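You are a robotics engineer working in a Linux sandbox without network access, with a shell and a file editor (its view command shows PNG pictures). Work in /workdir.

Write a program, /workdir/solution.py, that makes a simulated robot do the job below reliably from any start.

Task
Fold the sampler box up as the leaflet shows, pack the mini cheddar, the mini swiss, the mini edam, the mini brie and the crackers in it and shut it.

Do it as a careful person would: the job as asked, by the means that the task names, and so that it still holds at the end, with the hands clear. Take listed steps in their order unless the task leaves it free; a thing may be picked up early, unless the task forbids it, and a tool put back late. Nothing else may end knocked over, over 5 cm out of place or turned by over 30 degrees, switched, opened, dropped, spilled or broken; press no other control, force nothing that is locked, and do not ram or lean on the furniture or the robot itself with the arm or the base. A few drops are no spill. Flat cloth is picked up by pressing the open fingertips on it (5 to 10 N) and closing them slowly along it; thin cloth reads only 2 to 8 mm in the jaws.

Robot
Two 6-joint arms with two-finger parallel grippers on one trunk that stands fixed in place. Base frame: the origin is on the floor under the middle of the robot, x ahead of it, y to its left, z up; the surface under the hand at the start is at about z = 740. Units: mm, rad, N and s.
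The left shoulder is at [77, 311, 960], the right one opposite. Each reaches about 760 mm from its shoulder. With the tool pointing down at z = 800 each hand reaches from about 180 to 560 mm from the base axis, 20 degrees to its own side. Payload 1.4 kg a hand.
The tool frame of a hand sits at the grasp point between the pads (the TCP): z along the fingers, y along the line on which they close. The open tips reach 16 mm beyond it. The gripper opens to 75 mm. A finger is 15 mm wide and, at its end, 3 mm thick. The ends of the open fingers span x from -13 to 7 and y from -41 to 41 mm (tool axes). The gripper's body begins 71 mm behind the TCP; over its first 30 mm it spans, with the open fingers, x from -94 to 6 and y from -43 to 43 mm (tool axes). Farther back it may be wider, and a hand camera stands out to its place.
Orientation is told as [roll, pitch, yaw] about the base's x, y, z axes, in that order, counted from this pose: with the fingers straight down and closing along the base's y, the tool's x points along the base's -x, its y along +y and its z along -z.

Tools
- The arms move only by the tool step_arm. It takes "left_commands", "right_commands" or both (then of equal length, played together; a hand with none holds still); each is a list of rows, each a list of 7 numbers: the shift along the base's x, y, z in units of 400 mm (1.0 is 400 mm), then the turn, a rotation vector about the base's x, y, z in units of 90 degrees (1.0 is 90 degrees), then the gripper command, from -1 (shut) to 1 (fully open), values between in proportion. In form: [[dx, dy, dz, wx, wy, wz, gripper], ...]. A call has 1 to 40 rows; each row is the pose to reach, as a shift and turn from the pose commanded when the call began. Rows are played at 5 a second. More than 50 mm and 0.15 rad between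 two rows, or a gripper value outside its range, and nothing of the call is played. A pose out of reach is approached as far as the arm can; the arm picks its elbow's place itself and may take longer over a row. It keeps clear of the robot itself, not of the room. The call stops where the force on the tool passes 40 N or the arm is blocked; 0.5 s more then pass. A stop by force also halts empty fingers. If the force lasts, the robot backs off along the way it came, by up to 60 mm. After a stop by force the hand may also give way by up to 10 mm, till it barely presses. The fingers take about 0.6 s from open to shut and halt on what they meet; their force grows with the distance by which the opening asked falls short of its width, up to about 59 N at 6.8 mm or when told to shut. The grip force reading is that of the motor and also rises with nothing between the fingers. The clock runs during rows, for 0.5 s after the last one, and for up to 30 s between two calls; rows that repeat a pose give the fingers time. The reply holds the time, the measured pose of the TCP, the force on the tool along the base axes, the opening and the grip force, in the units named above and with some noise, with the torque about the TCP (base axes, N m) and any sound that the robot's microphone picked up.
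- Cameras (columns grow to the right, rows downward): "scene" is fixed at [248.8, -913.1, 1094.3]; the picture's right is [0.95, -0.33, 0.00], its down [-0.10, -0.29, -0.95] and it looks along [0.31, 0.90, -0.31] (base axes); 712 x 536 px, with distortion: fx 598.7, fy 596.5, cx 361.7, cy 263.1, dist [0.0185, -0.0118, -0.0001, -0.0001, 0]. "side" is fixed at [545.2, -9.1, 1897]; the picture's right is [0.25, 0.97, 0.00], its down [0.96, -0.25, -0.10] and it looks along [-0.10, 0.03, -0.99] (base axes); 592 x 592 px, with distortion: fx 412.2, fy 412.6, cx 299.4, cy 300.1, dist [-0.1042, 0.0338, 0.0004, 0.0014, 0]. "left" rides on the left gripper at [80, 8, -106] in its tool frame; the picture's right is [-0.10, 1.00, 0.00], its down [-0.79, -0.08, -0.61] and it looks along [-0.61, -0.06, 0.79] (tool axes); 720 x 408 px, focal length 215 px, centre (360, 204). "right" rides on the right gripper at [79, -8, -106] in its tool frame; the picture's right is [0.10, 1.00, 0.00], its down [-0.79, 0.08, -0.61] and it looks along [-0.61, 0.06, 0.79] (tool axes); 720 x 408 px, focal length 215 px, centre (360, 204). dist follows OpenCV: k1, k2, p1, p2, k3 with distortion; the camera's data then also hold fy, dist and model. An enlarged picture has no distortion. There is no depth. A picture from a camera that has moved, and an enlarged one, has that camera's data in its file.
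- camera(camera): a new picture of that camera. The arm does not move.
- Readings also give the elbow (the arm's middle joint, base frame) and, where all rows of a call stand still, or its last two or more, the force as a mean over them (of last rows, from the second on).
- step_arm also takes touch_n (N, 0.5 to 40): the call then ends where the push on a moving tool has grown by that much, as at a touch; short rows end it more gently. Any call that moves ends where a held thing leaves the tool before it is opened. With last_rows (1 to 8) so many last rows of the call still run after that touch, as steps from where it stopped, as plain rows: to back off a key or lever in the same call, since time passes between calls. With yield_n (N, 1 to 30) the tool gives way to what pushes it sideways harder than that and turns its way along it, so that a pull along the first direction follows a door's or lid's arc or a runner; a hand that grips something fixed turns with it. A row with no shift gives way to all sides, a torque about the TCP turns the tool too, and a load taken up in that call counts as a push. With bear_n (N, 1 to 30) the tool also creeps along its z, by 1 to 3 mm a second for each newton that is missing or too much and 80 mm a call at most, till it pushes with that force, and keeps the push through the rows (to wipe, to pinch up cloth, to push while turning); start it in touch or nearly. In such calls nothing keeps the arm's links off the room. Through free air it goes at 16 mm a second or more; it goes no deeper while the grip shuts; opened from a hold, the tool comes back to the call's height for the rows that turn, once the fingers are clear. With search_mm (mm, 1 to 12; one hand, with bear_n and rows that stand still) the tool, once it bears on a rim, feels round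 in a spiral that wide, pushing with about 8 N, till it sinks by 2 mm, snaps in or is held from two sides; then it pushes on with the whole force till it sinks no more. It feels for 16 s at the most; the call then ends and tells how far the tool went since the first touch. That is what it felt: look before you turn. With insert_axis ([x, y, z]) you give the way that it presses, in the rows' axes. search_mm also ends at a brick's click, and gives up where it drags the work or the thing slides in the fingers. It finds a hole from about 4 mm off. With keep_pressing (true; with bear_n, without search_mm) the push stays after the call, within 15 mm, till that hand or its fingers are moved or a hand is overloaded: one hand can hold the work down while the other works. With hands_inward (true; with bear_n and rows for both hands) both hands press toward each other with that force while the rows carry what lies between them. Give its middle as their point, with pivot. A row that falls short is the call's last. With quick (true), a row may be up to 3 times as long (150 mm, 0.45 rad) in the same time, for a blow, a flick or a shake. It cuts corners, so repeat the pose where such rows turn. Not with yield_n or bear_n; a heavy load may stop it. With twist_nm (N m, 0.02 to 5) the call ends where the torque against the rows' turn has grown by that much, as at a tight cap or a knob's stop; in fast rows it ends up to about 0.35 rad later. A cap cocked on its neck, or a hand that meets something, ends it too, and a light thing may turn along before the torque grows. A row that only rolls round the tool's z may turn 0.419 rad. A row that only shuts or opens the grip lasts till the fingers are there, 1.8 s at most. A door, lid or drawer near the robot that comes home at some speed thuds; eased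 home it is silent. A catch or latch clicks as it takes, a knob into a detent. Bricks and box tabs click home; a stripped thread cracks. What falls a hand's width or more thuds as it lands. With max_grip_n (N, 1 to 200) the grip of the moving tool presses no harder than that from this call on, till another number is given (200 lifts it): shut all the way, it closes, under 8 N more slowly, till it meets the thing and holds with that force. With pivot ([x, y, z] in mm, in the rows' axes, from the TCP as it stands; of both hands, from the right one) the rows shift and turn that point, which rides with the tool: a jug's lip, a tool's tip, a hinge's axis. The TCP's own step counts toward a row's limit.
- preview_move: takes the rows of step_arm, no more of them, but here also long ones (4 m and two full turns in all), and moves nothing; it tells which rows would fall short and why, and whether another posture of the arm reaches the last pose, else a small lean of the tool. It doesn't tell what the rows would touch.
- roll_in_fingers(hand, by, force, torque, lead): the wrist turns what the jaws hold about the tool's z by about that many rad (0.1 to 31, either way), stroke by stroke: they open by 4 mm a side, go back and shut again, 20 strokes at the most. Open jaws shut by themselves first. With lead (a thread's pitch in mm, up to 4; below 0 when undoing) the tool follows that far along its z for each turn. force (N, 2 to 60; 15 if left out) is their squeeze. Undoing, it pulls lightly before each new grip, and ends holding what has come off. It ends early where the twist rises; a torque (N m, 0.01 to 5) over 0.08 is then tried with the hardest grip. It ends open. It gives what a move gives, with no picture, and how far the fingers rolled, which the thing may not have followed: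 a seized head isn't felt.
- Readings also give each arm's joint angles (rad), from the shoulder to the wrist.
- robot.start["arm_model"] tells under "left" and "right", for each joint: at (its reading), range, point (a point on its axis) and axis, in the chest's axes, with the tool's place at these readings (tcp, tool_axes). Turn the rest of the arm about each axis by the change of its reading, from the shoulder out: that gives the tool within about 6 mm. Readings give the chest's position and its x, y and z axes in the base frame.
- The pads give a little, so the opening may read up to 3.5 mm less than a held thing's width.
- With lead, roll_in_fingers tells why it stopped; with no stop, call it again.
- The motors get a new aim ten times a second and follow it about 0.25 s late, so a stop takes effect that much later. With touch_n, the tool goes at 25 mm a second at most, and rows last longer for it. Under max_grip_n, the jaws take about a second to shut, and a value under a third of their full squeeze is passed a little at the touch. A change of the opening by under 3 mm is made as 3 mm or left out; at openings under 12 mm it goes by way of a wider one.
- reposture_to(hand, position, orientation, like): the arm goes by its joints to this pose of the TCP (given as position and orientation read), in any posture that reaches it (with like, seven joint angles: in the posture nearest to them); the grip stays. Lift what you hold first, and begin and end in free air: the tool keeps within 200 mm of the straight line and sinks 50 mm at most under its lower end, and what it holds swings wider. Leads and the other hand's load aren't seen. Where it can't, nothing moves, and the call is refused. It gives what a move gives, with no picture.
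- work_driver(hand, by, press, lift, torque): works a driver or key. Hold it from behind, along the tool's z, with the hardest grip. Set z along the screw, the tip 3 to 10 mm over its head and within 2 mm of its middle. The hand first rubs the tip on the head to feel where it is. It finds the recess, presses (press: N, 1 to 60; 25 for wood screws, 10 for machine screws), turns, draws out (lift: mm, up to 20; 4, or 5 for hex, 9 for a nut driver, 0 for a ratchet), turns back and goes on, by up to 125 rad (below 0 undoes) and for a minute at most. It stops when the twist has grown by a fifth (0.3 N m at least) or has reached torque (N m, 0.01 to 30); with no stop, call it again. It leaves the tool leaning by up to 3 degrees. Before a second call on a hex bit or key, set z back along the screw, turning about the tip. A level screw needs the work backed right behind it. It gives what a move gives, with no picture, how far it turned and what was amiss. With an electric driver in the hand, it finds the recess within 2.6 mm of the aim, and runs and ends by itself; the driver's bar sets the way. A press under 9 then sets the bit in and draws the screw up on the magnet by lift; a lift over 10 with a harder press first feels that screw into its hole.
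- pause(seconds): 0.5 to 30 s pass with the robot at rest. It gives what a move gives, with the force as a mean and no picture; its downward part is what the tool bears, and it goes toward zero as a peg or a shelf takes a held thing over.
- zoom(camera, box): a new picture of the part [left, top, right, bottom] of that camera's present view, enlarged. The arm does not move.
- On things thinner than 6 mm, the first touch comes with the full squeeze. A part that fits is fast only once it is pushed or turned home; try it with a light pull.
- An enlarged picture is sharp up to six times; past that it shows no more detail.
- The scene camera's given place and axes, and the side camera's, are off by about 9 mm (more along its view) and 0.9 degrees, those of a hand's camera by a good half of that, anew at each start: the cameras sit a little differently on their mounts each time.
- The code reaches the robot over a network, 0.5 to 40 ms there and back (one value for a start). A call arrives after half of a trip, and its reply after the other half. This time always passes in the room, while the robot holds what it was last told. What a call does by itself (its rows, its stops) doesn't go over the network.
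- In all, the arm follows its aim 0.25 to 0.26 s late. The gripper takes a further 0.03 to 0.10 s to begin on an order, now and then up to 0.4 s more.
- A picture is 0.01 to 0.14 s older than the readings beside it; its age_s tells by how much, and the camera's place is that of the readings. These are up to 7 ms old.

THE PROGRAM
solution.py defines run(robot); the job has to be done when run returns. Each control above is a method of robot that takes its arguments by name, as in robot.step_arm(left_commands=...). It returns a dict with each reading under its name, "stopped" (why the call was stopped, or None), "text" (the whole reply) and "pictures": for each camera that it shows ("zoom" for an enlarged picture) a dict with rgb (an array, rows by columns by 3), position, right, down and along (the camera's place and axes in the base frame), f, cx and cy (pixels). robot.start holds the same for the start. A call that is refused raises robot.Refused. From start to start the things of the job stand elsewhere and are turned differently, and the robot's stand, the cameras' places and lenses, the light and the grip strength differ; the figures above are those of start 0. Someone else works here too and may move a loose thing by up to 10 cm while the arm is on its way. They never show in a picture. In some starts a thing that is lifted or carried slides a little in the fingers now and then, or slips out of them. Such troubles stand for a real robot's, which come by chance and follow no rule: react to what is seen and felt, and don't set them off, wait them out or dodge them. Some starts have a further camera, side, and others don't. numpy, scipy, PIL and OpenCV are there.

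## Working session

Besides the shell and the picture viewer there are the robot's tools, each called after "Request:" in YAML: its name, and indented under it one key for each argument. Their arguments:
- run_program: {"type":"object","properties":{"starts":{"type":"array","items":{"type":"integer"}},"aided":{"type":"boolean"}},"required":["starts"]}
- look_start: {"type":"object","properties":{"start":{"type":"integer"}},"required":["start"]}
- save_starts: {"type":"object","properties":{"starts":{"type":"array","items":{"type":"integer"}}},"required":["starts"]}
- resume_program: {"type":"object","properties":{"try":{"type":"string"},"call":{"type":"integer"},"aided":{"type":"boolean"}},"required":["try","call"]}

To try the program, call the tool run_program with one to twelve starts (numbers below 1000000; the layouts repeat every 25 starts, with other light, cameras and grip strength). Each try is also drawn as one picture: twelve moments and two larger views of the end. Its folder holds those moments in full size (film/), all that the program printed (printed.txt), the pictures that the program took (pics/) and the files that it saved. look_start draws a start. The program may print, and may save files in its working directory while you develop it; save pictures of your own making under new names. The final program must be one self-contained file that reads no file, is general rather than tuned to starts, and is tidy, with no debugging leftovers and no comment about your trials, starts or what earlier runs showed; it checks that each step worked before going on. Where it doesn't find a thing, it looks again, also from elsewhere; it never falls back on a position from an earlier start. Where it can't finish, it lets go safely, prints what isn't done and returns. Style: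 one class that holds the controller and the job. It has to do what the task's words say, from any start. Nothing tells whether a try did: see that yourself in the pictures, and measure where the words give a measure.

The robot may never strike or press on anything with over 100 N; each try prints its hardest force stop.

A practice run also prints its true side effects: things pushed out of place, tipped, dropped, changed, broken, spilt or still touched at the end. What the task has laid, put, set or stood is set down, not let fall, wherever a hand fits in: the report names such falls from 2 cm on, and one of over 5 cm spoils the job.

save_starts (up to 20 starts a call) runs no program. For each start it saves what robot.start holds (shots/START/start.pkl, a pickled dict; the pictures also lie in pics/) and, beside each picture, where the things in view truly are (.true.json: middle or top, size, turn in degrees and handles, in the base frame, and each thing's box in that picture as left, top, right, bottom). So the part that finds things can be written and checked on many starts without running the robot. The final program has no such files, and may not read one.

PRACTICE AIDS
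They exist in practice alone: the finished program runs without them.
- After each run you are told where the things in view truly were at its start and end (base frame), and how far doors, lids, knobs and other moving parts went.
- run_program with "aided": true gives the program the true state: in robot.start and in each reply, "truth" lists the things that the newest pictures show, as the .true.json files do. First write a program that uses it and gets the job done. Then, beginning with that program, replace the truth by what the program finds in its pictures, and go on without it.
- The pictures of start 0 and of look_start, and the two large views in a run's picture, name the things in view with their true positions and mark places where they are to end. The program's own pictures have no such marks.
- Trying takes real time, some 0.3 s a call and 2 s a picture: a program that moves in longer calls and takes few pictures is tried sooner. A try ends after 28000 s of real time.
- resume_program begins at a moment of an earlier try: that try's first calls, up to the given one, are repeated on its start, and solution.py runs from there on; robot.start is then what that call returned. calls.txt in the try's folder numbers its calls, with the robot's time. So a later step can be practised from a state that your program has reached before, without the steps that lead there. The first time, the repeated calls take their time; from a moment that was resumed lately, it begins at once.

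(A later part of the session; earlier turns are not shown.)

```bash
cd /workdir; cat src/planner.py; cat dev/lab.py
```

```text
from rig import *


class Planner(Rig):
    # ---- planning

    def frames(self, **angles):
        return panel_frames(self.place, {**self.angles, **angles})

    def spot(self, name, x, y, z=0.0, **angles):
        R, t = self.frames(**angles)[name]
        return t + apply(R, vec(x, y, z))

    def outward(self, name):
        """The way out from a panel's crease when it lies flat."""
        return frame_at(self.place)[0] @ PANELS[name].out

    def obstacles(self, but=None, margin=1.0):
        return self.furniture + [block for name, place in self.items.items() if name not in (but, self.carrying)
                                 for block in item_blocks(name, place, margin)]

    def options(self, h, family, choices, touched=(), pressed=(), blocks=None, keep=40, leeway=7, need=4):
        """The best strokes of a family, over all combinations of its choices ({name: {value: cost}}).

        The fingertips may meet the touched panels, and the whole hand the pressed ones."""
        index = np.indices([len(values) for values in choices.values()]).reshape(len(choices), -1)
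        if not index.size:
            return []
        picks = {name: np.reshape(list(values), (len(values), -1))[i].astype(float) for (name, values), i in zip(choices.items(), index)}
        costs = sum(np.array(list(values.values()))[i] for values, i in zip(choices.values(), index))
        for old in self.shunned:
            if old.hand == h and old.pick.keys() == picks.keys():
                costs = costs + 1.5 * np.mean([(values == old.pick[name]).all(1) for name, values in picks.items()], 0) ** 2
        keys, arm = family(**picks), self.arms[h]

        def gathered(name, *shape):
            return np.stack([np.broadcast_to(getattr(k, name), (len(costs), *shape)) for k in keys], 1)

        R, gap = gathered("R", 3, 3), gathered("gap", 1)
        p = gathered("tip", 3) - apply(R, gathered("offset", 3))
        q, room = inverse(arm, p, R)
        leads = push_offsets(arm, q, gathered("push", 6))
        sent, costs = q + leads - arm.offset, costs + 2 * np.abs(leads).max((1, 2))
        smooth = np.abs(np.diff(q, axis=1)).max((1, 2)) < 1
        margin = np.where(smooth, np.minimum(room, joint_room(arm, sent) + 0.05).min(1) / 0.12, -1)
        live = np.flatnonzero(margin > 0)
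        live = live[np.argsort(costs[live] - merit(margin[live]))][:6 * keep]
        if not len(live):
            return []
        room = np.minimum(*(chest_room(arm_balls(self.nominal[h], c[live])).min(1) for c in (sent, q - arm.offset))) * need / 22
        blocks = self.obstacles() if blocks is None else blocks
        for i, k in enumerate(keys):
            centres, radii = hand_balls(p[live, i], R[live, i], gap[live, i])
            room = np.minimum(room, (centres[..., 2] - radii - TABLE)[:, ~IS_TIP].min(1))
            low, high = centres.min(0) - radii[:, None] - 10, centres.max(0) + radii[:, None] + 10
            panels = [(panel_block(name, frame), name in touched)
                      for name, frame in self.frames(**key_row(k, live).angles).items() if name not in pressed]
            for block, touch in panels + [(block, False) for block in blocks]:
                middle, size = np.atleast_2d(block[1]), np.abs(block[0]) @ block[2]
                near = ((low < (middle + size).max(0)) & (high > (middle - size).min(0))).all(1) & ~(IS_TIP & touch)
                if near.any():
                    room = np.minimum(room, block_room(block, centres[:, near], radii[near]).min(1) + leeway * touch)
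        margin[live] = np.minimum(margin[live], room / need)
        return [SimpleNamespace(hand=h, keys=[key_row(k, i) for k in keys], q=q[i], sent=sent[i], margin=margin[i], cost=costs[i],
                                pick={name: values[i].squeeze()[()] for name, values in picks.items()})
                for i in live[np.argsort(costs[live] - merit(margin[live]))][:keep] if margin[i] > 0]

    def swept(self, keys):
        """Blocks that fill the room which the panels pass through during a stroke."""
        last, blocks = self.frames(), []
        for k in keys:
            for name, frame in self.frames(**k.angles).items():
                if np.abs(frame[0] - last[name][0]).max() > 0.15:
                    R, middle, half = panel_block(name, frame)
                    blocks.append((R, middle, half + 4))
                    last[name] = frame
        return blocks

    def best_pair(self, movers, holders, cost=None, during=slice(None), held=-1):
        """The stroke and the other hand's hold that go best together."""
        best = plan_of()
        if not movers or not holders:
            return best
        models = {"q": self.arms, "sent": self.nominal}
        balls = {name: arm_balls(arms[holders[0].hand], np.array([getattr(o, name)[held] for o in holders])) for name, arms in models.items()}
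        for mover in movers:
            margin = np.minimum(mover.margin, [o.margin for o in holders])
            costs = mover.cost + np.array([o.cost + (cost(mover, o) if cost else 0) for o in holders])
            live = np.flatnonzero(merit(margin) - costs > best.score)
            if len(live):
                for name, spare in (("q", 0), ("sent", 25)):
                    q, (centres, radii) = getattr(mover, name)[during], balls[name]
                    some = q[np.linspace(0, len(q) - 1, 5).astype(int)]
                    room = apart(arm_balls(models[name][mover.hand], some), (centres[live, None], radii)).min(1)
                    margin[live] = np.minimum(margin[live], (room - spare) / 22)
                i = live[(merit(margin) - costs)[live].argmax()]
                best = best_plan([best, plan_of([mover, holders[i]], margin[i], costs[i])])
        return best

    def transit_room(self, h, q, gap):
        """Free room of postures (..., 6) from the table, the box, other things, the chest and the other arm."""
        arm, other = self.arms[h], OTHER[h]
        links, (p, R) = arm_balls(arm, q), forward(arm, q)[:2]
        centres, radii = hand_balls(p, R, gap)
        centres, radii = np.concatenate([centres, links[0][..., 3:13, :]], -2), np.r_[radii, links[1][3:13] - 12]
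        if self.carrying:
            centres, radii = np.concatenate([centres, (p + 5 * R[..., 2])[..., None, :]], -2), np.r_[radii, 38]
        room = np.minimum((centres[..., 2] - radii).min(-1) - TABLE - 10, chest_room(links) + 18)
        for posture, spare in ((self.joints(other), 0), (self.command[other] + self.arms[other].offset, 25)):
            room = np.minimum(room, apart(links, arm_balls(self.arms[other], posture)) - spare)
        for block in self.obstacles() + [panel_block(name, frame) for name, frame in self.frames().items()]:
            low = (centres[..., 2] - radii).min(-1) < block[1][2] + np.abs(block[0][2]) @ block[2] + 25
            room[low] = np.minimum(room[low], block_room(block, centres[low], radii).min(-1))
        return room

    def way_to(self, h, goal, gap):
        """Joint angles that lead to a posture through free air, round about where the straight way is too tight."""
        start, limits = self.joints(h), self.arms[h].range
        u = np.linspace(0, 1, 12)[:, None]
        ends = self.transit_room(h, np.array([start, goal]), gap)
        need = np.minimum(25, np.minimum(ends[0] - 3 + np.linspace(0, 120, 24), ends[1] - 3 + np.linspace(120, 0, 24)))
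        best = (-np.inf, None)
        for scatter in (0, 0.15, 0.3, 0.5, 0.8):
            count = 40 if scatter else 1
            drift = self.chance.normal(0, scatter, (count, 6)) + scatter * np.array([0, -0.8, 0.5, 0, 0, 0])
            vias = np.clip(start + self.chance.uniform(0.2, 0.8, (count, 1)) * (goal - start) + drift, limits[:, 0] + 0.1, limits[:, 1] - 0.1)
            ways = np.concatenate([start + u * (vias[:, None] - start), vias[:, None] + u * (goal - vias[:, None])], 1)
            score = np.minimum((self.transit_room(h, ways, gap) - need).min(1), 0) - norm(drift)
            best = max(best, (score.max(), vias[score.argmax()]), key=lambda b: b[0])
            if best[0] > -2.5:
                break
        self.tightest = best[0]
        return np.vstack([self.joint_line(h, start, best[1]), self.joint_line(h, best[1], goal)])

    def travel(self, h, goal, gap=None, hold=0):
        gap, self.arms[h].stand = self.opening[h] if gap is None else gap, self.stands[h]
        path = self.way_to(h, goal, max(gap, self.opening[h]))
        self.pushes[h], self.trim[h] = np.zeros(6), np.zeros(6)
        self.play({h: (self.commands_for(h, path), gap)}, hold)
        if hold:
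            self.learn(h, self.read_joints(h) - (goal - path[-min(len(path), 4)]), unloaded=True)

    def parked(self, h):
        """A posture beside the work, from which the hand's camera sees it and which hides it from no other."""
        side = np.sign(self.arms[h].points[0][1])
        return inverse(self.nominal[h], vec(280, 390 * side, TABLE + 280), hand_axes(ACROSS, 7 * side, 33, skew=-18 * side))[0]

    def is_parked(self, h, slack=0.08):
        return np.abs(self.joints(h) - self.parked(h)).max() < slack

    def stand_by(self, *hands):
        for h in hands or HANDS:
            if not self.is_parked(h):
                self.travel(h, self.parked(h), hold=1)
            if h in self.adrift and not hands:
                self.anchor(h, self.command[h])

    def escape(self, h):
        """Where no planned way is accepted: go up as far as the arm will, and on by a way of the robot's own."""
        rise = min(TABLE + 220 - self.read_pose(h)[0][2], 160)
        if rise > 0:
            self.call("step_arm", **{h + "_commands": [[0, 0, rise * u / 400, 0, 0, 0, self.opening[h] / 37.5 - 1] for u in np.linspace(0.1, 1, 10)]})
        self.command[h], self.pushes[h], self.trim[h] = self.read_joints(h), np.zeros(6), np.zeros(6)
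        self.anchor(h, self.parked(h))

    def withdraw(self, h, *shifts, gap=None):
        """Take the push off a hand and move it straight by the shifts."""
        p, R = self.pose(h)
        self.trim[h] = np.zeros(6)
        here = key(p + R[:, 2] * TIP, R, self.opening[h], step=14)
        opened = changed(here, opening=here.gap if gap is None else gap)
        self.follow({h: [here]}, 1)
        self.follow({h: [opened] * (1 if gap is None else 3) + [raised(opened, 0, shift) for shift in np.cumsum(shifts, 0)]})
import os,sys
os.environ.setdefault('OMP_NUM_THREADS','1'); os.environ.setdefault('OPENBLAS_NUM_THREADS','1')
sys.path.insert(0,os.environ.get('SRC','/workdir/src'))
from job import *
import pickle,time,glob,traceback
cv2.setNumThreads(1)
np.set_printoptions(precision=1,suppress=True,linewidth=220)
TRUE={'front wall':'front','wall top':'top','inner wall':'inner','back wall':'back','lid':'lid','lid flap':'flap',
 'right side':'side+','left side':'side-','right front ear':'front ear+','left front ear':'front ear-','right back ear':'back ear+','left back ear':'back ear-','right lid wing':'wing+','left lid wing':'wing-'}
SH={n:n.replace('front ear','fe').replace('back ear','be').replace('side','s').replace('wing','w') for n in CREASES}
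def fa(a): return ' '.join(f'{SH[n]}={v:.0f}' for n,v in a.items() if abs(v)>2.5)
def fp(p): return f'({p[0]:.0f},{p[1]:.0f},{np.degrees(p[2])%360:.0f})'
def fs(o): return f"{o.hand[0]}{o.margin:.1f} "+','.join(f"{k[:3]}={np.round(v).astype(int)}".replace(' ','_') for k,v in o.pick.items())
def brief(t): return re.sub(r'stopped in |the |hand is |force on the tool passed its limit at | hand|arm was |[;(] ?(the readings|the comm|hand on).*','',t)[:60]
class Lab(Job):
    aided=True; stop_after=None; rich=True
    def __init__(s,robot,state=None):
        s.clicked=s.latched=False; s.packed={}; s.seen=None; s.told={}; s.truth={}; s.calls=0; s.shots=[]; s.notes=[]; s.cpu=0
        if state:
            s.__dict__.update(pickle.load(open(state,'rb'))); s.robot=robot
            if s.angles['front']>80 and not s.latched:
                s.latched=True
                for n,p in s.items.items(): s.note(n,p)
            if 'left_position' in robot.start: s.reply=robot.start
        else: super().__init__(robot)
    def log(s,*a):
        with open('log.txt','a') as f: print(*a,file=f)
    def call(s,name,**a):
        try: r=super().call(name,**a)
        finally: s.calls+=1
        for t in r.get('truth') or []: s.truth[t['name'].replace('sampler box ','')]=t
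        for l in r['text'].split('\n'):
            if 'heard' in l: s.notes.append(f'[{s.calls} {l[:40]}]')
        if r.get('stopped'): s.notes.append(f"[{s.calls} STOP {brief(r['stopped'])}]")
        if name=='preview_move' and 'short' in r['text']: s.notes.append(f"[{s.calls} {r['text'][:170]}]")
        if name=='step_arm':
            with open('moves.pkl','ab') as f: pickle.dump(dict(n=s.calls,t=r['time_s'],place=s.place,**{h:dict(cmd=s.command[h].copy(),q=s.read_joints(h),F=np.array(r[h+'_contact_force']),T=np.array(r[h+'_torque']),pose=s.pose(h),grip=r[h+'_finger_force'],gap=s.gap(h),push=s.pushes[h].copy(),trim=s.trim[h].copy()) for h in HANDS}),f)
        return r
    def look(s,name,points=None,margin=12):
        pic,pose=super().look(name,points,margin)
        s.shots.append(dict(n=s.calls,cam=name,zoom=points is not None,pose=pose,gains=s.gains.get(name,1.),meta={k:v for k,v in pic.items() if k!='rgb'})); return pic,pose
    def save(s):
        pickle.dump({k:v for k,v in s.__dict__.items() if k not in('robot','stop_after','rich','aided','around','watch','names','cams','chunk','span')},open(f'state{s.calls}.pkl','wb'))
    def mine(s,t):
        R,d,a=s.bias; return np.r_[R@np.array(t['centre'][:2])+d,rad(t['yaw'])+a]
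    def true_state(s):
        T=s.truth; box=s.mine(T['sampler box']) if 'sampler box' in T else None
        return box,{TRUE[n]:t['now'] for n,t in T.items() if n in TRUE and 'now' in t},{n.split()[-1]:s.mine(t) for n,t in T.items() if n.split()[-1] in ITEMS and 'goal' not in n}
    def record(s,kind,**more):
        with open('obs.pkl','ab') as f: pickle.dump(dict(kind=kind,shots=s.shots,place=s.place,angles=dict(s.angles),items=dict(s.items),truth=s.true_state() if s.truth else None,raw=s.truth,
            balls=[arm_balls(s.arms[h],s.joints(h)) for h in HANDS],hands=[hand_balls(*s.pose(h),s.gap(h)) for h in HANDS],table=s.table,furniture=s.furniture,**more),f)
    def survey(s):
        super().survey(); s.log('survey t=%.0f'%s.reply['time_s'],fp(s.place),'errors',len(s.errors),s.errors.max().round(1),'table',s.table[0,0])
        if s.truth:
            T=s.truth['sampler box']; a=wrapped(s.place[2]-rad(T['yaw'])); R=turn(UP*a)[:2,:2]; s.bias=(R,s.place[:2]-R@np.array(T['centre'][:2]),a)
    def find_box(s):
        s.shots=[]; s.truth={}; guess=(s.place,dict(s.angles)); super().find_box()
        s.record('observe',guess=guess); moved=s.place-guess[0]; moved[2]=np.degrees(wrapped(moved[2]))
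        news={n:v for n,v in s.angles.items() if abs(v-s.told.get(n,0))>4}; s.told.update(news); wrong=[]
        if s.truth:
            box,a,_=s.true_state(); mine={**s.angles,'inner':s.angles['inner']+s.angles['top']}
            if 'inner' in a: a['inner']=a['inner']+a['top'] if 'top' in a else mine['inner']
            wrong=[f'TRUE {SH[n]}={v:.0f}' for n,v in a.items() if n!='top' and abs(v-mine[n])>6]
            if box is not None and norm(box[:2]-s.place[:2])>3: wrong.append('TRUE '+fp(box))
        s.log('   ->',*([fp(s.place),'off',moved] if np.abs(moved).max()>2.5 else []),*[f'{SH[n]}={v:.0f}' for n,v in news.items()],*wrong,*s.notes); s.notes=[]
    def find_goods(s):
        s.shots=[]; s.truth={}; old=dict(s.items); super().find_goods(); out=[]
        s.record('goods',old=old)
        if len(s.shots)>4: out.append(f'{len(s.shots)} views')
        out+=[f'{n} lost' for n in ITEMS if n not in s.items]+[f'{n} off {norm(p[:2]-old[n][:2]):.0f}' for n,p in s.items.items() if n in old and norm(p[:2]-old[n][:2])>7]
        if s.truth:
            for n,p in s.true_state()[2].items():
                k=len(ITEMS[n].turns); e=s.items.get(n,p)-p; e[2]=np.degrees(wrapped(k*e[2])/k)
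                if norm(e[:2])>6 or abs(e[2])>9: out.append(f'WRONG {n} {e}')
            out+=[f"{n} tilt {t['tilt']}" for n,t in s.truth.items() if t.get('tilt',0)>2.5 and n not in TRUE]
        if out: s.log('     goods:',*out)
    def confirm(s,h,tip,item=None):
        s.shots=[]; s.truth={}; p0,R0=s.pose(h); q=s.joints(h)
        try: super().confirm(h,tip,item)
        finally:
            p,R=s.pose(h); d=p+R@R0.T@(tip-p0)-tip; s.record('confirm',item=item,h=h,tip=tip,q=q,stand=s.stands[h],d=d,spin=turn_of(R@R0.T))
            if norm(d)>3.5: s.notes.append(f'[fix {h[0]} {d.round()}]'.replace('.',''))
    def follow(s,strokes,*a,**k):
        super().follow(strokes,*a,**k); h=next(iter(strokes))
        if sys._getframe(1).f_code.co_name=='lift' and len(strokes[h])>5: s.notes.append(f'nip:{s.gap(h):.0f}')
    def approach(s,stroke):
        try: super().approach(stroke)
        finally:
            m=norm(s.miss(stroke.hand,stroke.keys[1]))
            if m>3: s.notes.append(f'[settle {m:.0f}]')
    def way_to(s,h,goal,gap):
        w=super().way_to(h,goal,gap)
        if s.tightest<-6: s.notes.append(f'[{s.calls} tight {h[0]} {s.tightest:.0f}]')
        return w
    def attempt(s,label,plan,action,*a,**k):
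        s.log(f'@{s.mark} t={s.reply["time_s"]:.0f} {label} {plan.score:.1f}',' | '.join(fs(o) for o in plan.strokes))
        super().attempt(label,plan,action,*a,**k)
    def retreat(s):
        s.log('   SETBACK',s.calls,brief(str(sys.exc_info()[1])),'/'.join(f.name for f in traceback.extract_tb(sys.exc_info()[2]) if f.name not in('loop','work','advance','attempt')),*s.notes); s.notes=[]
        p,R=s.pose(s.working); pts=p+110*np.vstack([np.eye(3),-np.eye(3)])*[1,1,.6]
        if not isinstance(sys.exc_info()[1],Moved) and p[2]<TABLE+200: cv2.imwrite(f'sb{s.calls}.jpg',np.vstack([np.hstack([cv2.resize(s.look(n,None if n in HANDS else pts)[0]['rgb'],(600,400)) for n in row]) for row in (s.fixed,HANDS)]).clip(0,255).astype(np.uint8)[...,::-1])
        super().retreat()
    def work(s):
        s.mark=s.calls; s.save()
        if s.stop_after and s.stop_after(s): return False
        return super().work()
    def go(s):
        try:
            if s.place is None: s.survey()
            s.loop()
        except Exception as e: s.log('END',traceback.format_exc()[-700:] if not isinstance(e,(Stuck,Setback)) else repr(e))
        s.log('end t=%.0f calls=%d cpu=%.0f mb=%.0f'%(s.reply['time_s'],s.calls,time.process_time(),__import__('resource').getrusage(0).ru_maxrss/1e3))
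def resume(robot,cls=Lab):
    st=robot.start; S=os.getcwd().split('_')[-1]
    if 'arm_model' in st and st.get('time_s',1)<.01: return cls(robot)
    for f in sorted(glob.glob(f'/workdir/runs/*_{S}/state*.pkl'),key=os.path.getmtime)[::-1]:
        d=pickle.load(open(f,'rb')); r=d['reply']
        if 'mounts' in d and 'fixed' in d and isinstance(d['fixed'],list) and -.1<st['time_s']-r['time_s']<1.5 and ('left_position' not in st or np.abs(np.r_[r['left_position'],r['right_position']]-np.r_[st['left_position'],st['right_position']]).max()<1.5):
            return cls(robot,f)
    raise SystemExit('no state')
def offline(path,cls=Lab):
    class R: pass
    r=R(); r.start={}; return cls(r,path)
def records(path):
    out=[]
    with open(path,'rb') as f:
        while True:
            try: out.append(pickle.load(f))
            except EOFError: return out
class Watch(Lab):
    """Pictures and truth after each follow() of the named methods."""
    watch=(); chunk=2; cams=('scene',); around=None; names=None
    def peek(s,tag,k=None,h=None):
        s.truth={}
        c=s.around(s) if s.around else s.spot('base',0,0); pts=c+s.span*np.vstack([np.eye(3),-np.eye(3)])*[1,1,.5]
        for name in s.cams: pic,_=s.look(name,pts); cv2.imwrite(f'w{s.calls:04d}_{name}.png',pic['rgb'][...,::-1])
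        s.look('side',pts)
        box,a,_=s.true_state(); A=frame_at(s.place)[0]; m=s.miss(h,k)@A if k else ''
        d='' if box is None else np.r_[((box-s.place)*LEVEL)@A[:,:2],np.degrees(wrapped(box[2]-s.place[2]))]
        s.log('    ',s.calls,tag,fa({n:v for n,v in a.items() if s.names is None or n in s.names}),'box',d,'miss',m,'F',np.array(s.reply[h+'_contact_force'])@A,'gap %.1f/%.0f'%(s.gap(h),s.reply[h+'_finger_force']),*s.notes); s.notes=[]
    span=130
    def follow(s,strokes,hold=0,*a,**o):
        names=[f.name for f in traceback.extract_stack()]
        if names[-2] not in s.watch: return super().follow(strokes,hold,*a,**o)
        n=max(map(len,strokes.values()))
        for i in range(0,n,s.chunk):
            part={h:k[i:i+s.chunk] or k[-1:] for h,k in strokes.items()}; h=next(iter(part))
            try: super().follow(part,hold*(i+s.chunk>=n),*a,**o)
            finally: s.peek('want '+fa({n:float(np.squeeze(v)) for n,v in part[h][-1].angles.items()})+' |',part[h][-1],h)
```

```bash
cd /workdir; cat src/vision.py
```

```text
from geometry import *

# ------------------------------------------------------------------ pictures


def camera_of(picture):
    return nearest_rotation(np.array([picture[k] for k in ("right", "down", "along")]).T), np.array(picture["position"])


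def project(picture, pose, points):
    d = (points - pose[1]) @ pose[0]
    x, y = d[..., 0] / np.maximum(d[..., 2], 1.0), d[..., 1] / np.maximum(d[..., 2], 1.0)
    if "dist" in picture:
        k1, k2, p1, p2, k3 = picture["dist"]
        r = np.minimum(x * x + y * y, 1.5)
        gain = 1 + r * (k1 + r * (k2 + r * k3))
        x, y = x * gain + 2 * p1 * x * y + p2 * (r + 2 * x * x), y * gain + p1 * (r + 2 * y * y) + 2 * p2 * x * y
    return np.stack([picture["cx"] + picture["f"] * x, picture["cy"] + picture.get("fy", picture["f"]) * y], -1)


def in_view(picture, pose, points, border=3, uv=None):
    uv = project(picture, pose, points) if uv is None else uv
    height, width = picture["rgb"].shape[:2]
    return (((points - pose[1]) @ pose[0][:, 2] > 30) & (uv > border).all(-1)
            & (uv[..., 0] < width - border) & (uv[..., 1] < height - border))


def sample(image, uv):
    uv = uv.astype(np.float32) - np.float32(0.5)
    return cv2.remap(image, uv[..., 0], uv[..., 1], cv2.INTER_LINEAR, borderMode=cv2.BORDER_REPLICATE)


def colour_masks(picture):
    """Pixels that have the colour of card, and pixels that have the colour of the table."""
    smooth = cv2.GaussianBlur(picture["rgb"].astype(np.float32), (0, 0), 1.0)
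    red, green, blue = np.moveaxis(smooth, 2, 0)
    total = red + green + blue + 10
    card = ((red - green) / total > 0.03) & ((green - blue) / total > 0.015) & (total > 110) & (blue / total > 0.17)
    return card.astype(np.float32), ((green - red) / total > 0.05).astype(np.float32) * (green > blue)


def flat_outline(step=5.0):
    points, directions = [], []
    for panel in PANELS.values():
        for a, b in zip(panel.outline, np.roll(panel.outline, -1, 0)):
            along, count = unit(b - a), int(np.linalg.norm(b - a) // step)
            for i in range(count):
                p = a + (b - a) * (i + 0.5) / count
                outside = (float(p[0] + 6 * along[1]), float(p[1] - 6 * along[0]))
                if all(cv2.pointPolygonTest(q.outline, outside, False) < 0 for q in PANELS.values()):
                    points.append([*p, CARD])
                    directions.append([*along, 0])
    return np.array(points), np.array(directions)


FLAT_POINTS, FLAT_DIRECTIONS = flat_outline()
CARD_COLOUR = vec(170, 143, 106)


def locate_blank(views, near=None, cell=5.0):
    """Coarse place (x, y, yaw) of the flat blank from (picture, pose) pairs, with the share that matches."""
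    xs, ys = np.arange(-150, 1100, cell), np.arange(-800, 800, cell)
    ground = np.stack(np.broadcast_arrays(xs[:, None], ys[None], TABLE + CARD), -1)
    votes = np.zeros(ground.shape[:2], np.float32)
    for picture, pose in views:
        card, table = colour_masks(picture)
        votes += sample(card - table, project(picture, pose, ground)) * in_view(picture, pose, ground)
    votes = np.clip(votes, -1, 1)
    half, best = int(430 / cell), (-np.inf, None)
    padded = cv2.copyMakeBorder(votes, half, half, half, half, cv2.BORDER_CONSTANT, value=0)
    for yaw in rad(np.arange(0, 360, 2.0)) if near is None else near[2] + rad(np.arange(-12, 13, 2.0)):
        shape = np.zeros((2 * half + 1,) * 2, np.uint8)
        for panel in PANELS.values():
            corners = (panel.outline @ turn(UP * yaw)[:2, :2].T / cell + half)[:, ::-1]
            cv2.fillPoly(shape, [np.round(corners * 16).astype(np.int32)], 1, shift=4)
        kernel = 2.0 * shape - cv2.dilate(shape, np.ones((13, 13), np.uint8))
        score = cv2.matchTemplate(padded, kernel.astype(np.float32), cv2.TM_CCORR) / np.abs(kernel).sum()
        i, j = np.unravel_index(score.argmax(), score.shape)
        best = max(best, (score[i, j], (xs[i], ys[j], yaw)), key=lambda b: b[0])
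    return np.array(best[1]), best[0]


def colour_gains(picture, pose, place):
    """Factors for red, green and blue that give the flat blank its usual colour."""
    axes, origin = frame_at(place)
    points = origin + CARD * UP + (scattered(400) * [160, 420] - [80, 90]) @ axes.T[:2]
    uv = project(picture, pose, points[None])
    shown = (sample(colour_masks(picture)[0], uv) > 0.5) & in_view(picture, pose, points[None])
    return CARD_COLOUR / np.median(sample(picture["rgb"], uv)[shown], 0) if shown.sum() > 30 else 1.0


def fit_camera_to_blank(picture, pose, place):
    """Camera pose from the flat blank's outline, with its information matrix; None if too little of it shows."""
    frame, origin = frame_at(place)
    points, directions = origin + FLAT_POINTS @ frame.T, FLAT_DIRECTIONS @ frame.T
    red = picture["rgb"][..., 0].astype(np.float32)
    card, table = colour_masks(picture)
    card = cv2.GaussianBlur(card, (0, 0), 1.0)
    R, t = pose
    for span in (25, 16, 10, 6, 3, 2, 2):
        uv = project(picture, (R, t), points)
        normal = unit(project(picture, (R, t), points + directions / 2) - uv)[:, ::-1] * [-1, 1]
        step = 0.5 if span > 4 else 0.25
        offsets, k = np.arange(-span - 2, span + 2.01, step), int(0.75 / step)
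        lines = uv[:, None] + normal[:, None] * offsets[:, None]
        profile = sample(card * 120 if span > 4 else red, lines)
        drop = np.pad(profile[:, :-2 * k] - profile[:, 2 * k:], ((0, 0), (k, k)))
        score = drop * sample(table, lines + 6 * normal[:, None]) * (sample(card, lines - 3 * normal[:, None]) > 0.5)
        found, strength = peaks(score * np.exp(-0.5 * (offsets / span) ** 2), drop, offsets)
        good = (strength > 8) & in_view(picture, (R, t), points)
        if good.sum() < 40:
            return None
        targets, sigma = (uv + normal * found[:, None])[good], max(0.3, span / 5)

        def misfit(x):
            seen = project(picture, (turn(x[3:]) @ R, t + x[:3]), points[good])
            return np.sum((seen - targets) * normal[good], 1)

        for _ in range(4):
            r, J = linearise(misfit, [0.1] * 3 + [1e-4] * 3)
            weight = 1 / (sigma ** 2 + r ** 2)
            information = J.T @ (J * weight[:, None])
            x = -np.linalg.solve(information + np.diag([1 / 25] * 3 + [1e3] * 3), J.T @ (weight * r))
            R, t = turn(x[3:]) @ R, t + x[:3]
    return SimpleNamespace(R=R, t=t, information=information, count=good.sum()) if np.median(abs(r)) < 0.5 else None


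def peaks(score, value, offsets):
    """For each row, the offset with the best score, refined on value, and that score."""
    rows, j = np.arange(len(score)), np.clip(score.argmax(1), 1, len(offsets) - 2)
    before, here, after = value[rows, j - 1], value[rows, j], value[rows, j + 1]
    shift = 0.5 * (before - after) / np.minimum(before - 2 * here + after, -1e-6)
    return offsets[j] + (offsets[1] - offsets[0]) * np.clip(shift, -1, 1), score[rows, j]


def linearise(function, steps):
    value = function(np.zeros(len(steps)))
    return value, np.array([(function(e * h) - value) / h for e, h in zip(np.eye(len(steps)), steps)]).T


def study(picture, pose, distance):
    """A view: which pixels show the table, card or something dark, and where the card has edges."""
    red, green, blue = np.moveaxis(cv2.GaussianBlur(picture["rgb"].astype(np.float32), (0, 0), 0.8), 2, 0)
    total = red + green + blue + 10
    warm, sallow = (red - green) / total, (green - blue) / total
    table = ramp(warm, -0.035, -0.065) * ramp(sallow, 0.01, 0.03)
    card = ramp(warm, 0.012, 0.03) * ramp(warm, 0.17, 0.13) * ramp(sallow, 0.02, 0.04) * ramp(sallow, 0.19, 0.15)
    view = SimpleNamespace(picture=picture, pose=pose, total=total, warm=warm, sallow=sallow, table=table, card=card,
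                           pale=ramp(np.hypot(warm, sallow), 0.06, 0.04) * ramp(total, 170, 230), edges={})
    slopes = np.array([[cv2.Sobel(layer, cv2.CV_32F, 1 - axis, axis) / 8 for axis in (0, 1)] for layer in (np.log(total), 4 * warm)])
    scale = float(np.clip(picture["f"] / distance, 0.4, 2.0))
    gx, gy = slopes.transpose(1, 0, 2, 3) / np.sqrt((slopes ** 2).sum((0, 1)) + (0.035 / max(scale, 1)) ** 2)
    near_card = cv2.dilate(card, np.ones((7, 7), np.uint8))
    tensor = np.dstack([(gx * gx).sum(0), (gx * gy).sum(0), (gy * gy).sum(0)]).astype(np.float32) * near_card[..., None]
    known = np.minimum(card + table, 1)
    for blur in (3.0, 0.8):
        view.edges[blur] = cv2.GaussianBlur(np.dstack([tensor * max(1, blur / 1.5), known]), (0, 0), blur * scale)
    return view


def probe(view, image, points):
    """The image's values where points of shape (m, n, 3) show, and nought outside the picture."""
    uv = project(view.picture, view.pose, points)
    values = sample(image, uv)
    return (values.T * in_view(view.picture, view.pose, points, uv=uv).T).T


def locate_furniture(views, place, cell=4.0):
    """The table's lowest and highest corner, and the place (x, y, yaw) of the middle of the leaflet's foot."""
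    xs, ys = np.arange(60, 1100, cell), np.arange(-900, 900, cell)
    ground = np.stack(np.broadcast_arrays(xs[:, None], ys[None], TABLE), -1)
    green, pale = (np.max([probe(view, getattr(view, n), ground) for view in views], 0) for n in ("table", "pale"))
    half, best = int(260 / cell), (-np.inf, None)
    votes = cv2.copyMakeBorder(np.where(green > 0.5, 1, -pale).astype(np.float32), half, half, half, half, cv2.BORDER_CONSTANT, value=0)
    offsets = np.stack(np.meshgrid(*[np.arange(-half, half + 1) * cell] * 2, indexing="ij"), -1)
    for yaw in rad(np.arange(-45, 46, 1.5)):
        behind, along = np.moveaxis(offsets @ turn(UP * yaw)[:2, :2], -1, 0)
        inside = (behind > 0) & (abs(along) < LEAFLET.width / 2)
        kernel = np.where(inside, -1.0 * (behind < 40), (abs(behind) < 30) & (abs(along) < LEAFLET.width / 2 + 40))
        score = cv2.matchTemplate(votes, kernel.astype(np.float32), cv2.TM_CCORR) / np.abs(kernel).sum() - (xs < place[0])[:, None]
        i, j = np.unravel_index(score.argmax(), score.shape)
        best = max(best, (score[i, j], np.array([xs[i], ys[j], yaw])), key=lambda b: b[0])
    steep = [view for view in views if view.pose[1][2] - TABLE > 2 * (place[0] - 150 - view.pose[1][0])] or views
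    top = np.max([probe(view, view.table * (view.total > 0.6 * np.median(view.total[view.table > 0.5])), ground) for view in steep], 0)
    rows, columns = (np.flatnonzero(counts > 0.25 * counts.max()) for counts in (top.sum(1), green.sum(0)))
    return np.array([[xs[rows[0]] - cell / 2, ys[columns[0]]], [xs[rows[-1]], ys[columns[-1]]]]), best[1] if best[0] > 0.5 else None


# ------------------------------------------------------------------ following the box
# A state is (x, y, yaw, crease angles) in mm and degrees. The wall's top is too narrow to be seen by itself,
# so the inner wall's entry stands for the sum of the two.


def scattered(count):
    """Points that fill the unit square evenly."""
    return (0.5 + np.arange(count)[:, None] * [0.7549, 0.5698]) % 1


def panel_marks(name, step=7.0):
    """Points on a panel's rims, the rims' directions, points that fill the panel, and the area that each of those stands for."""
    outline, rims = PANELS[name].outline, []
    for a, b in zip(outline, np.roll(outline, -1, 0)):
        along, count = unit(b - a), int(norm(b - a) / step + 0.5)
        for i in range(count):
            p = a + (b - a) * (i + 0.5) / count
            beyond = (float(p[0] + 0.6 * along[1]), float(p[1] - 0.6 * along[0]))
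            creased = any(cv2.pointPolygonTest(other.outline, beyond, False) > 0 for other in PANELS.values())
            rims += [[*p, z * CARD / 2, *along, 0] for z in ((-1,) if creased else (-1, 1))]
    spacing, low, size = 4.5 + 0.04 * np.ptp(outline, axis=0).min(), outline.min(0), np.ptp(outline, axis=0)
    spots = low + size * scattered(size.prod() // spacing ** 2)
    faces = [[x, y, 0] for x, y in spots if cv2.pointPolygonTest(outline, (x, y), False) > 0]
    return SimpleNamespace(rims=np.array(rims, np.float32), faces=np.array(faces, np.float32), area=spacing ** 2)


MARKS = {name: panel_marks(name) for name in PANELS}
BOUNDS = np.array([[panel.outline.min(0) + 1, panel.outline.max(0) - 1] for panel in PANELS.values()])
ENTRIES = ["x", "y", "yaw", *(name for name in CREASES if name != "top")]
RANGES = {**dict.fromkeys(EARS, (-60, 126, 3)), **dict.fromkeys((*SIDES, *WINGS, "flap"), (0, 126, 3)),
          "front": (0, 100, 5), "inner": (0, 181, 7.5), "back": (0, 96, 4.5), "lid": (-4, 96, 4)}


def state_of(place, angles):
    return np.r_[place[:2], np.degrees(place[2]), [angles[name] + angles["top"] * (name == "inner") for name in ENTRIES[3:]]]


def meaning(state):
    """The place and the crease angles of a state, or of several."""
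    angles = dict(zip(ENTRIES[3:], state.T[3:]))
    top = np.interp(angles["inner"], [0, 22, 60, 130, 180], [0, 3, 50, 58, 80])
    return state[..., :3] * [1, 1, rad(1)], {**angles, "top": top, "inner": angles["inner"] - top}


def frames_of(states):
    place, angles = meaning(states)
    frames = panel_frames(place, {name: a[:, None] for name, a in angles.items()})
    return {name: (R.astype(np.float32), t[:, None].astype(np.float32)) for name, (R, t) in frames.items()}


def outline_of(name, frame):
    return frame[1] + np.pad(PANELS[name].outline, ((0, 0), (0, 1))) @ np.swapaxes(frame[0], -1, -2)


def silhouette(view, frames):
    """The pixels that the panels cover."""
    mask = np.zeros(view.card.shape, np.uint8)
    for name, frame in frames.items():
        cv2.fillPoly(mask, [np.clip(project(view.picture, view.pose, outline_of(name, frame)), -9000, 9000).astype(np.int32)], 1)
    return mask


def cover_score(views, images, frames, names, stride=1):
    """For each state, the sum of the views' images over what the named panels cover."""
    score = 0
    for name in names:
        (R, t), marks = frames[name], MARKS[name]
        points = marks.faces[::stride] @ R.transpose(0, 2, 1) + t
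        for view, image in zip(views, images):
            facing = np.abs(dot(unit(points.mean(1) - view.pose[1]), R[..., 2]))[:, 0]
            score = score + probe(view, image, points).sum(1) * (facing + 0.05) * marks.area * stride / 60
    return score


def rims_of(frames, names, stride=1):
    """For each state, points on the named panels' rims and the rims' directions."""
    return [np.concatenate([MARKS[name].rims[::stride, i:i + 3] @ frames[name][0].transpose(0, 2, 1) + (i == 0) * frames[name][1]
                            for name in names], 1) for i in (0, 3)]


def in_sight(views, frames, points):
    """For each view, which of the points no panel hides."""
    axes, origins = (np.stack(part, 1) for part in zip(*frames.values()))
    local = (points[:, None] - origins) @ axes
    for view in views:
        eye = (view.pose[1].astype(np.float32) - origins) @ axes
        share = local[..., 2] / (local[..., 2] - eye[..., 2] + 1e-6)
        hidden = (share > 6e-4) & (share < 1)
        for i in (0, 1):
            spot = local[..., i] + share * (eye[..., i] - local[..., i])
            hidden &= (spot > BOUNDS[:, 0, i, None]) & (spot < BOUNDS[:, 1, i, None])
        yield ~hidden.any(1)


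def rim_score(views, blur, frames, names, stride=1):
    """For each state, how well edges in the pictures follow the named panels' rims."""
    points, directions = rims_of(frames, names, stride)
    return stride * sum((rim_match(view, view.edges[blur], points, directions) * shown).sum(1)
                        for view, shown in zip(views, in_sight(views, frames, points)))


def rim_match(view, edges, points, directions):
    """How well an edge in the picture follows each piece of a rim."""
    uv = project(view.picture, view.pose, points)
    along = project(view.picture, view.pose, points + directions) - uv
    length = norm(along) + 1e-6
    (tx, ty), (xx, xy, yy, known) = np.moveaxis(along, -1, 0) / length, np.moveaxis(sample(edges, uv), -1, 0)
    across = ty * ty * xx - 2 * tx * ty * xy + tx * tx * yy
    weight = np.minimum(length * norm(points - view.pose[1]) / view.picture["f"], 1) * in_view(view.picture, view.pose, points, uv=uv)
    return weight * (1.3 * across - 0.3 * (xx + yy) - 0.1 * known)


def scan(state, choices, rate, pull=0.0):
    """The best state among all combinations of the choices ({entry: values}); pull is the cost of a change."""
    states = np.tile(state, (1 + np.prod([len(values) for values in choices.values()]), 1))
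    states[1:, [ENTRIES.index(name) for name in choices]] = list(product(*choices.values()))
    frames = frames_of(states)
    sunk = sum(np.maximum(TABLE - 2 - outline_of(name, frame)[..., 2].min(-1), 0) for name, frame in frames.items() if name not in EARS)
    bent = np.minimum(np.abs(states[:, 3:]), 2).sum(1)
    return states[(rate(frames) - pull * np.sqrt(np.abs(states - state)).sum(1) - 5 * sunk - 2 * bent).argmax()]


def around(state, count, **steps):
    choices = {name: state[ENTRIES.index(name)] + step * np.arange(-count, count + 1) for name, step in steps.items()}
    return {name: np.unique(values.clip(*RANGES[name][:2])) if name in RANGES else values for name, values in choices.items()}


def find_place(views, state, steps):
    """The state with the box's place searched for, in the steps from far to near."""
    images = [view.card - view.table for view in views]
    for step in steps:
        rate = partial(cover_score, views, images, stride=8) if step > 5 else partial(rim_score, views, 3.0 if step > 1 else 0.8, stride=5)
        state = scan(state, around(state, 2, x=step, y=step, yaw=step / 4), partial(rate, names=PANELS), 0.1)
    return state


def find_angles(views, state, names):
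    """The state with the named creases, the first of which carries the others, searched for over their whole range."""
    moving, stride = subtree(names[0]), 2 * len(names) - 1
    others = {name: frame for name, frame in panel_frames(*meaning(state)).items() if name not in moving}
    images = [view.card * (1.3 - silhouette(view, others)) - 0.3 - 0.7 * view.table for view in views]

    def rate(frames):
        return cover_score(views, images, frames, moving, stride) + rim_score(views, 3.0, frames, moving, stride)

    return scan(state, {name: np.arange(*RANGES[name]) for name in names}, rate, 1.0)


def correct_aim(view, state, reach=rad(0.6)):
    """Shift the picture of a camera whose aim is a little off so that it fits the box."""
    def shifted(shift):
        return changed(view, picture={**view.picture, "cx": view.picture["cx"] + shift[0], "cy": view.picture["cy"] + shift[1]})

    frames = frames_of(state[None])
    for blur, step in ((3.0, reach / 2), (0.8, reach / 6)):
        shifts = view.picture["f"] * step * np.array(list(product(range(-2, 3), repeat=2)))
        view.picture = max(map(shifted, shifts), key=lambda other: rim_score([other], blur, frames, PANELS, 3)[0]).picture


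def fit_to_box(view, state, pivot, chance):
    """The shift, and the turn about a pivot, that the box seems to have in a close view, and the share of its rims that then match."""
    frames = frames_of(state[None])
    points, directions = rims_of(frames, PANELS)
    shown = next(in_sight([view], frames, points)) & in_view(view.picture, view.pose, points) & (norm(points - pivot) < 330)
    points, directions = points[shown] - pivot, directions[shown]
    if len(points) < 40:
        return np.zeros(3), np.zeros(3), 1.0
    weights, scales = 1 / (0.5 + norm(points) / 200), np.r_[3, 3, 3, rad([0.8] * 3)]
    mean, cloud = np.zeros(6), np.eye(6)
    for blur in [3.0] * 5 + [0.8] * 9:
        trials = chance.multivariate_normal(mean, cloud, 120)
        axes = turn(trials[:, 3:] * scales[3:]).transpose(0, 2, 1)
        match = rim_match(view, view.edges[blur], points @ axes + (pivot + trials[:, :3] * scales[:3])[:, None], directions @ axes)
        best = np.argsort(0.7 * (trials ** 2).sum(1) - match @ weights)[:24]
        cloud = 0.3 * cloud + 0.7 * (trials[best] - mean).T @ (trials[best] - mean) / len(best)
        mean = trials[best].mean(0)
    return *np.split(mean * scales, 2), match[best].mean()


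def track_box(views, state):
    """The box's state, from a guess; the views with loose aim are corrected on the way."""
    for steps in ((30, 15, 8, 4, 2), (4, 2)):
        state = find_place(views, state, steps)
        for names in (*zip(SIDES), ("front", "inner"), ("back", "lid"), *zip((*EARS, *WINGS, "flap"))):
            state = find_angles(views, state, names)
    for blur, step in ((3.0, 2.0), (0.8, 0.8)):
        for view in views:
            if view.loose:
                correct_aim(view, state, rad(0.3 * step))
        state = find_place(views, state, [0.6 * step])
        for levers in ({"front": 1, "inner": 0.5}, {"back": 1.5, "lid": 1.2}, *({name: 0.8} for name in (*SIDES, *EARS, *WINGS, "flap"))):
            rate = partial(rim_score, views, blur, names=subtree(next(iter(levers))), stride=2 * len(levers) - 1)
            state = scan(state, around(state, 5, **{name: step / lever for name, lever in levers.items()}), rate, 0.2)
    return state


# ------------------------------------------------------------------ finding the goods


def item_marks(item, spacing=4.0):
    """Points that fill an item's top and sides, and for each the normal times the share of the top's area that it stands for."""
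    outline, marks = item.outline.astype(np.float32), []
    for a, b in zip(outline, np.roll(outline, -1, 0)):
        count = int(norm(b - a) * ITEM_HEIGHT / spacing ** 2)
        marks += [[*(a + u * (b - a)), v * ITEM_HEIGHT, *(unit(b - a)[::-1] * [1, -1]), 0] for u, v in scattered(count)]
    spots = outline.min(0) + np.ptp(outline, axis=0) * scattered(np.ptp(outline, axis=0).prod() // spacing ** 2)
    top = [[x, y, ITEM_HEIGHT, 0, 0, 1] for x, y in spots if cv2.pointPolygonTest(outline, (x, y), False) > 0]
    marks = np.array(marks + top, np.float32)
    return marks[:, :3], marks[:, 3:] / len(top)


ITEM_MARKS = {name: item_marks(item) for name, item in ITEMS.items()}


def hidden_by(view, balls, blocks):
    """The pixels that balls and blocks cover."""
    mask = np.zeros(view.card.shape, np.uint8)
    for centre, radius in zip(*balls):
        depth = (centre - view.pose[1]) @ view.pose[0][:, 2]
        if depth > 3 * radius:
            cv2.circle(mask, project(view.picture, view.pose, centre).astype(int).tolist(), int(view.picture["f"] * radius / depth), 1, -1)
    for axes, middle, half in blocks:
        corners = project(view.picture, view.pose, middle + np.array(list(product((-1, 1), repeat=3))) * half @ axes.T)
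        cv2.fillConvexPoly(mask, cv2.convexHull(np.clip(corners, -9000, 9000).astype(np.int32)), 1)
    return mask


def item_evidence(view, frames, hidden):
    """For each item, how much each pixel speaks for it: its own colours do, and those of the table and the box's floor against."""
    warm, sallow, total = view.warm, view.sallow, view.total
    golden, lemon = ramp(sallow, 0.11, 0.14), ramp(sallow - 1.9 * warm, -0.02, 0.02)
    own = {"crackers": ramp(sallow, -0.06, -0.09), "edam": ramp(warm, 0.11, 0.16) * ramp(sallow, 0.035, 0.015),
           "brie": ramp(sallow, -0.005, -0.02) * ramp(sallow, -0.08, -0.06) * ramp(total, 280, 360) * ramp(warm, 0.03, 0),
           "swiss": golden * lemon, "cheddar": golden * (1 - lemon)}
    card = cv2.dilate(silhouette(view, frames), np.ones((5, 5), np.uint8)) * ramp(np.hypot(warm - 0.065, sallow - 0.088), 0.06, 0.04)
    walls = silhouette(view, {name: frame for name, frame in frames.items() if frame[0][2, 2] < 0.97 or frame[1][2] > TABLE + 9})
    lit = np.maximum(ramp(total, 150, 240), ramp(np.hypot(warm, sallow), 0.06, 0.1) * ramp(total, 40, 70))
    thing = 0.6 * lit * (1 - view.table) * (1 - card) * (1 - hidden) - 0.8 * (view.table + card * (1 - walls))
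    colours = sum(own.values())
    alike = {"swiss": own["cheddar"], "cheddar": own["swiss"], "crackers": own["brie"] + golden}
    return {name: (thing + 0.6 * (1 - hidden) * (2 * mine - colours + 0.7 * alike.get(name, 0))).astype(np.float32) for name, mine in own.items()}


def item_score(views, name, places, stride=1):
    """For each place, the evidence within the item's outline, summed over the views."""
    (axes, origin), (points, normals) = frame_at(places), ITEM_MARKS[name]
    axes, origin = axes.astype(np.float32).transpose(0, 2, 1), origin.astype(np.float32)[:, None]
    points, normals = points[::stride] @ axes + origin, normals[::stride] @ axes
    return stride * sum(view.weight * (probe(view, view.goods[name], points) * np.maximum(dot(normals, unit(view.pose[1] - origin))[..., 0], 0)).sum(1)
                        for view in views)


def clutter(views, name, place):
    """How much of the same evidence there is round about a place."""
    ring = frame_at(place)[1] + turn(np.linspace(0, 2 * np.pi, 40)[:, None] * UP)[None] @ vec(70, 0, ITEM_HEIGHT / 2)
    return sum(view.weight * np.maximum(probe(view, view.goods[name], ring), 0).mean() for view in views)


def fit_item(views, name, place):
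    """The best place of an item near a guess, and its score."""
    for step, turns, stride in ((6, range(-180, 180, 15), 5), (3, range(-12, 13, 4), 2), (1, range(-4, 5, 2), 1)):
        shifts = step * np.arange(-2, 3)
        places = place + np.array(list(product(shifts, shifts, rad(turns))))
        scores = item_score(views, name, places, stride)
        place = places[scores.argmax()]
    return place, scores.max() - 2 * clutter(views, name, place)


def item_peaks(views, name, low, high, count=2, cell=6.0):
    """The likeliest spots for an item between two corners."""
    xs, ys = (np.arange(a, b, cell) for a, b in zip(low, high))
    ground = np.stack(np.broadcast_arrays(xs[:, None], ys[None], TABLE + 0.75 * ITEM_HEIGHT), -1)
    votes = sum(view.weight * np.maximum(probe(view, view.goods[name], ground), -0.3) for view in views).astype(np.float32)
    votes = cv2.blur(votes, (7, 7)) - 1.5 * cv2.blur(np.maximum(votes, 0), (25, 25))
    for _ in range(count):
        i, j = np.unravel_index(votes.argmax(), votes.shape)
        cv2.circle(votes, (int(j), int(i)), int(45 / cell), -9.0, -1)
        yield np.array([xs[i], ys[j], 0.0])


def locate_items(views, known, table):
    """Place and score of each item; no two can be at one place."""
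    choices = []
    for name in ITEMS:
        fits = [fit_item(views, name, guess) for guess in ([known[name]] if name in known else [])]
        for guess in item_peaks(views, name, table[0] + 15, table[1] - 15):
            if all(norm(guess[:2] - place[:2]) > 15 for place, _ in fits):
                fits.append(fit_item(views, name, guess))
        choices.append([(place, score + 0.25 * (name in known and i == 0)) for i, (place, score) in enumerate(fits)] + [(None, 0.0)])

    def worth(fits):
        places = [place[:2] for place, _ in fits if place is not None]
        return sum(score for _, score in fits) - 9 * sum(norm(a - b) < 28 for a, b in combinations(places, 2))

    return dict(zip(ITEMS, max(product(*choices), key=worth)))
```

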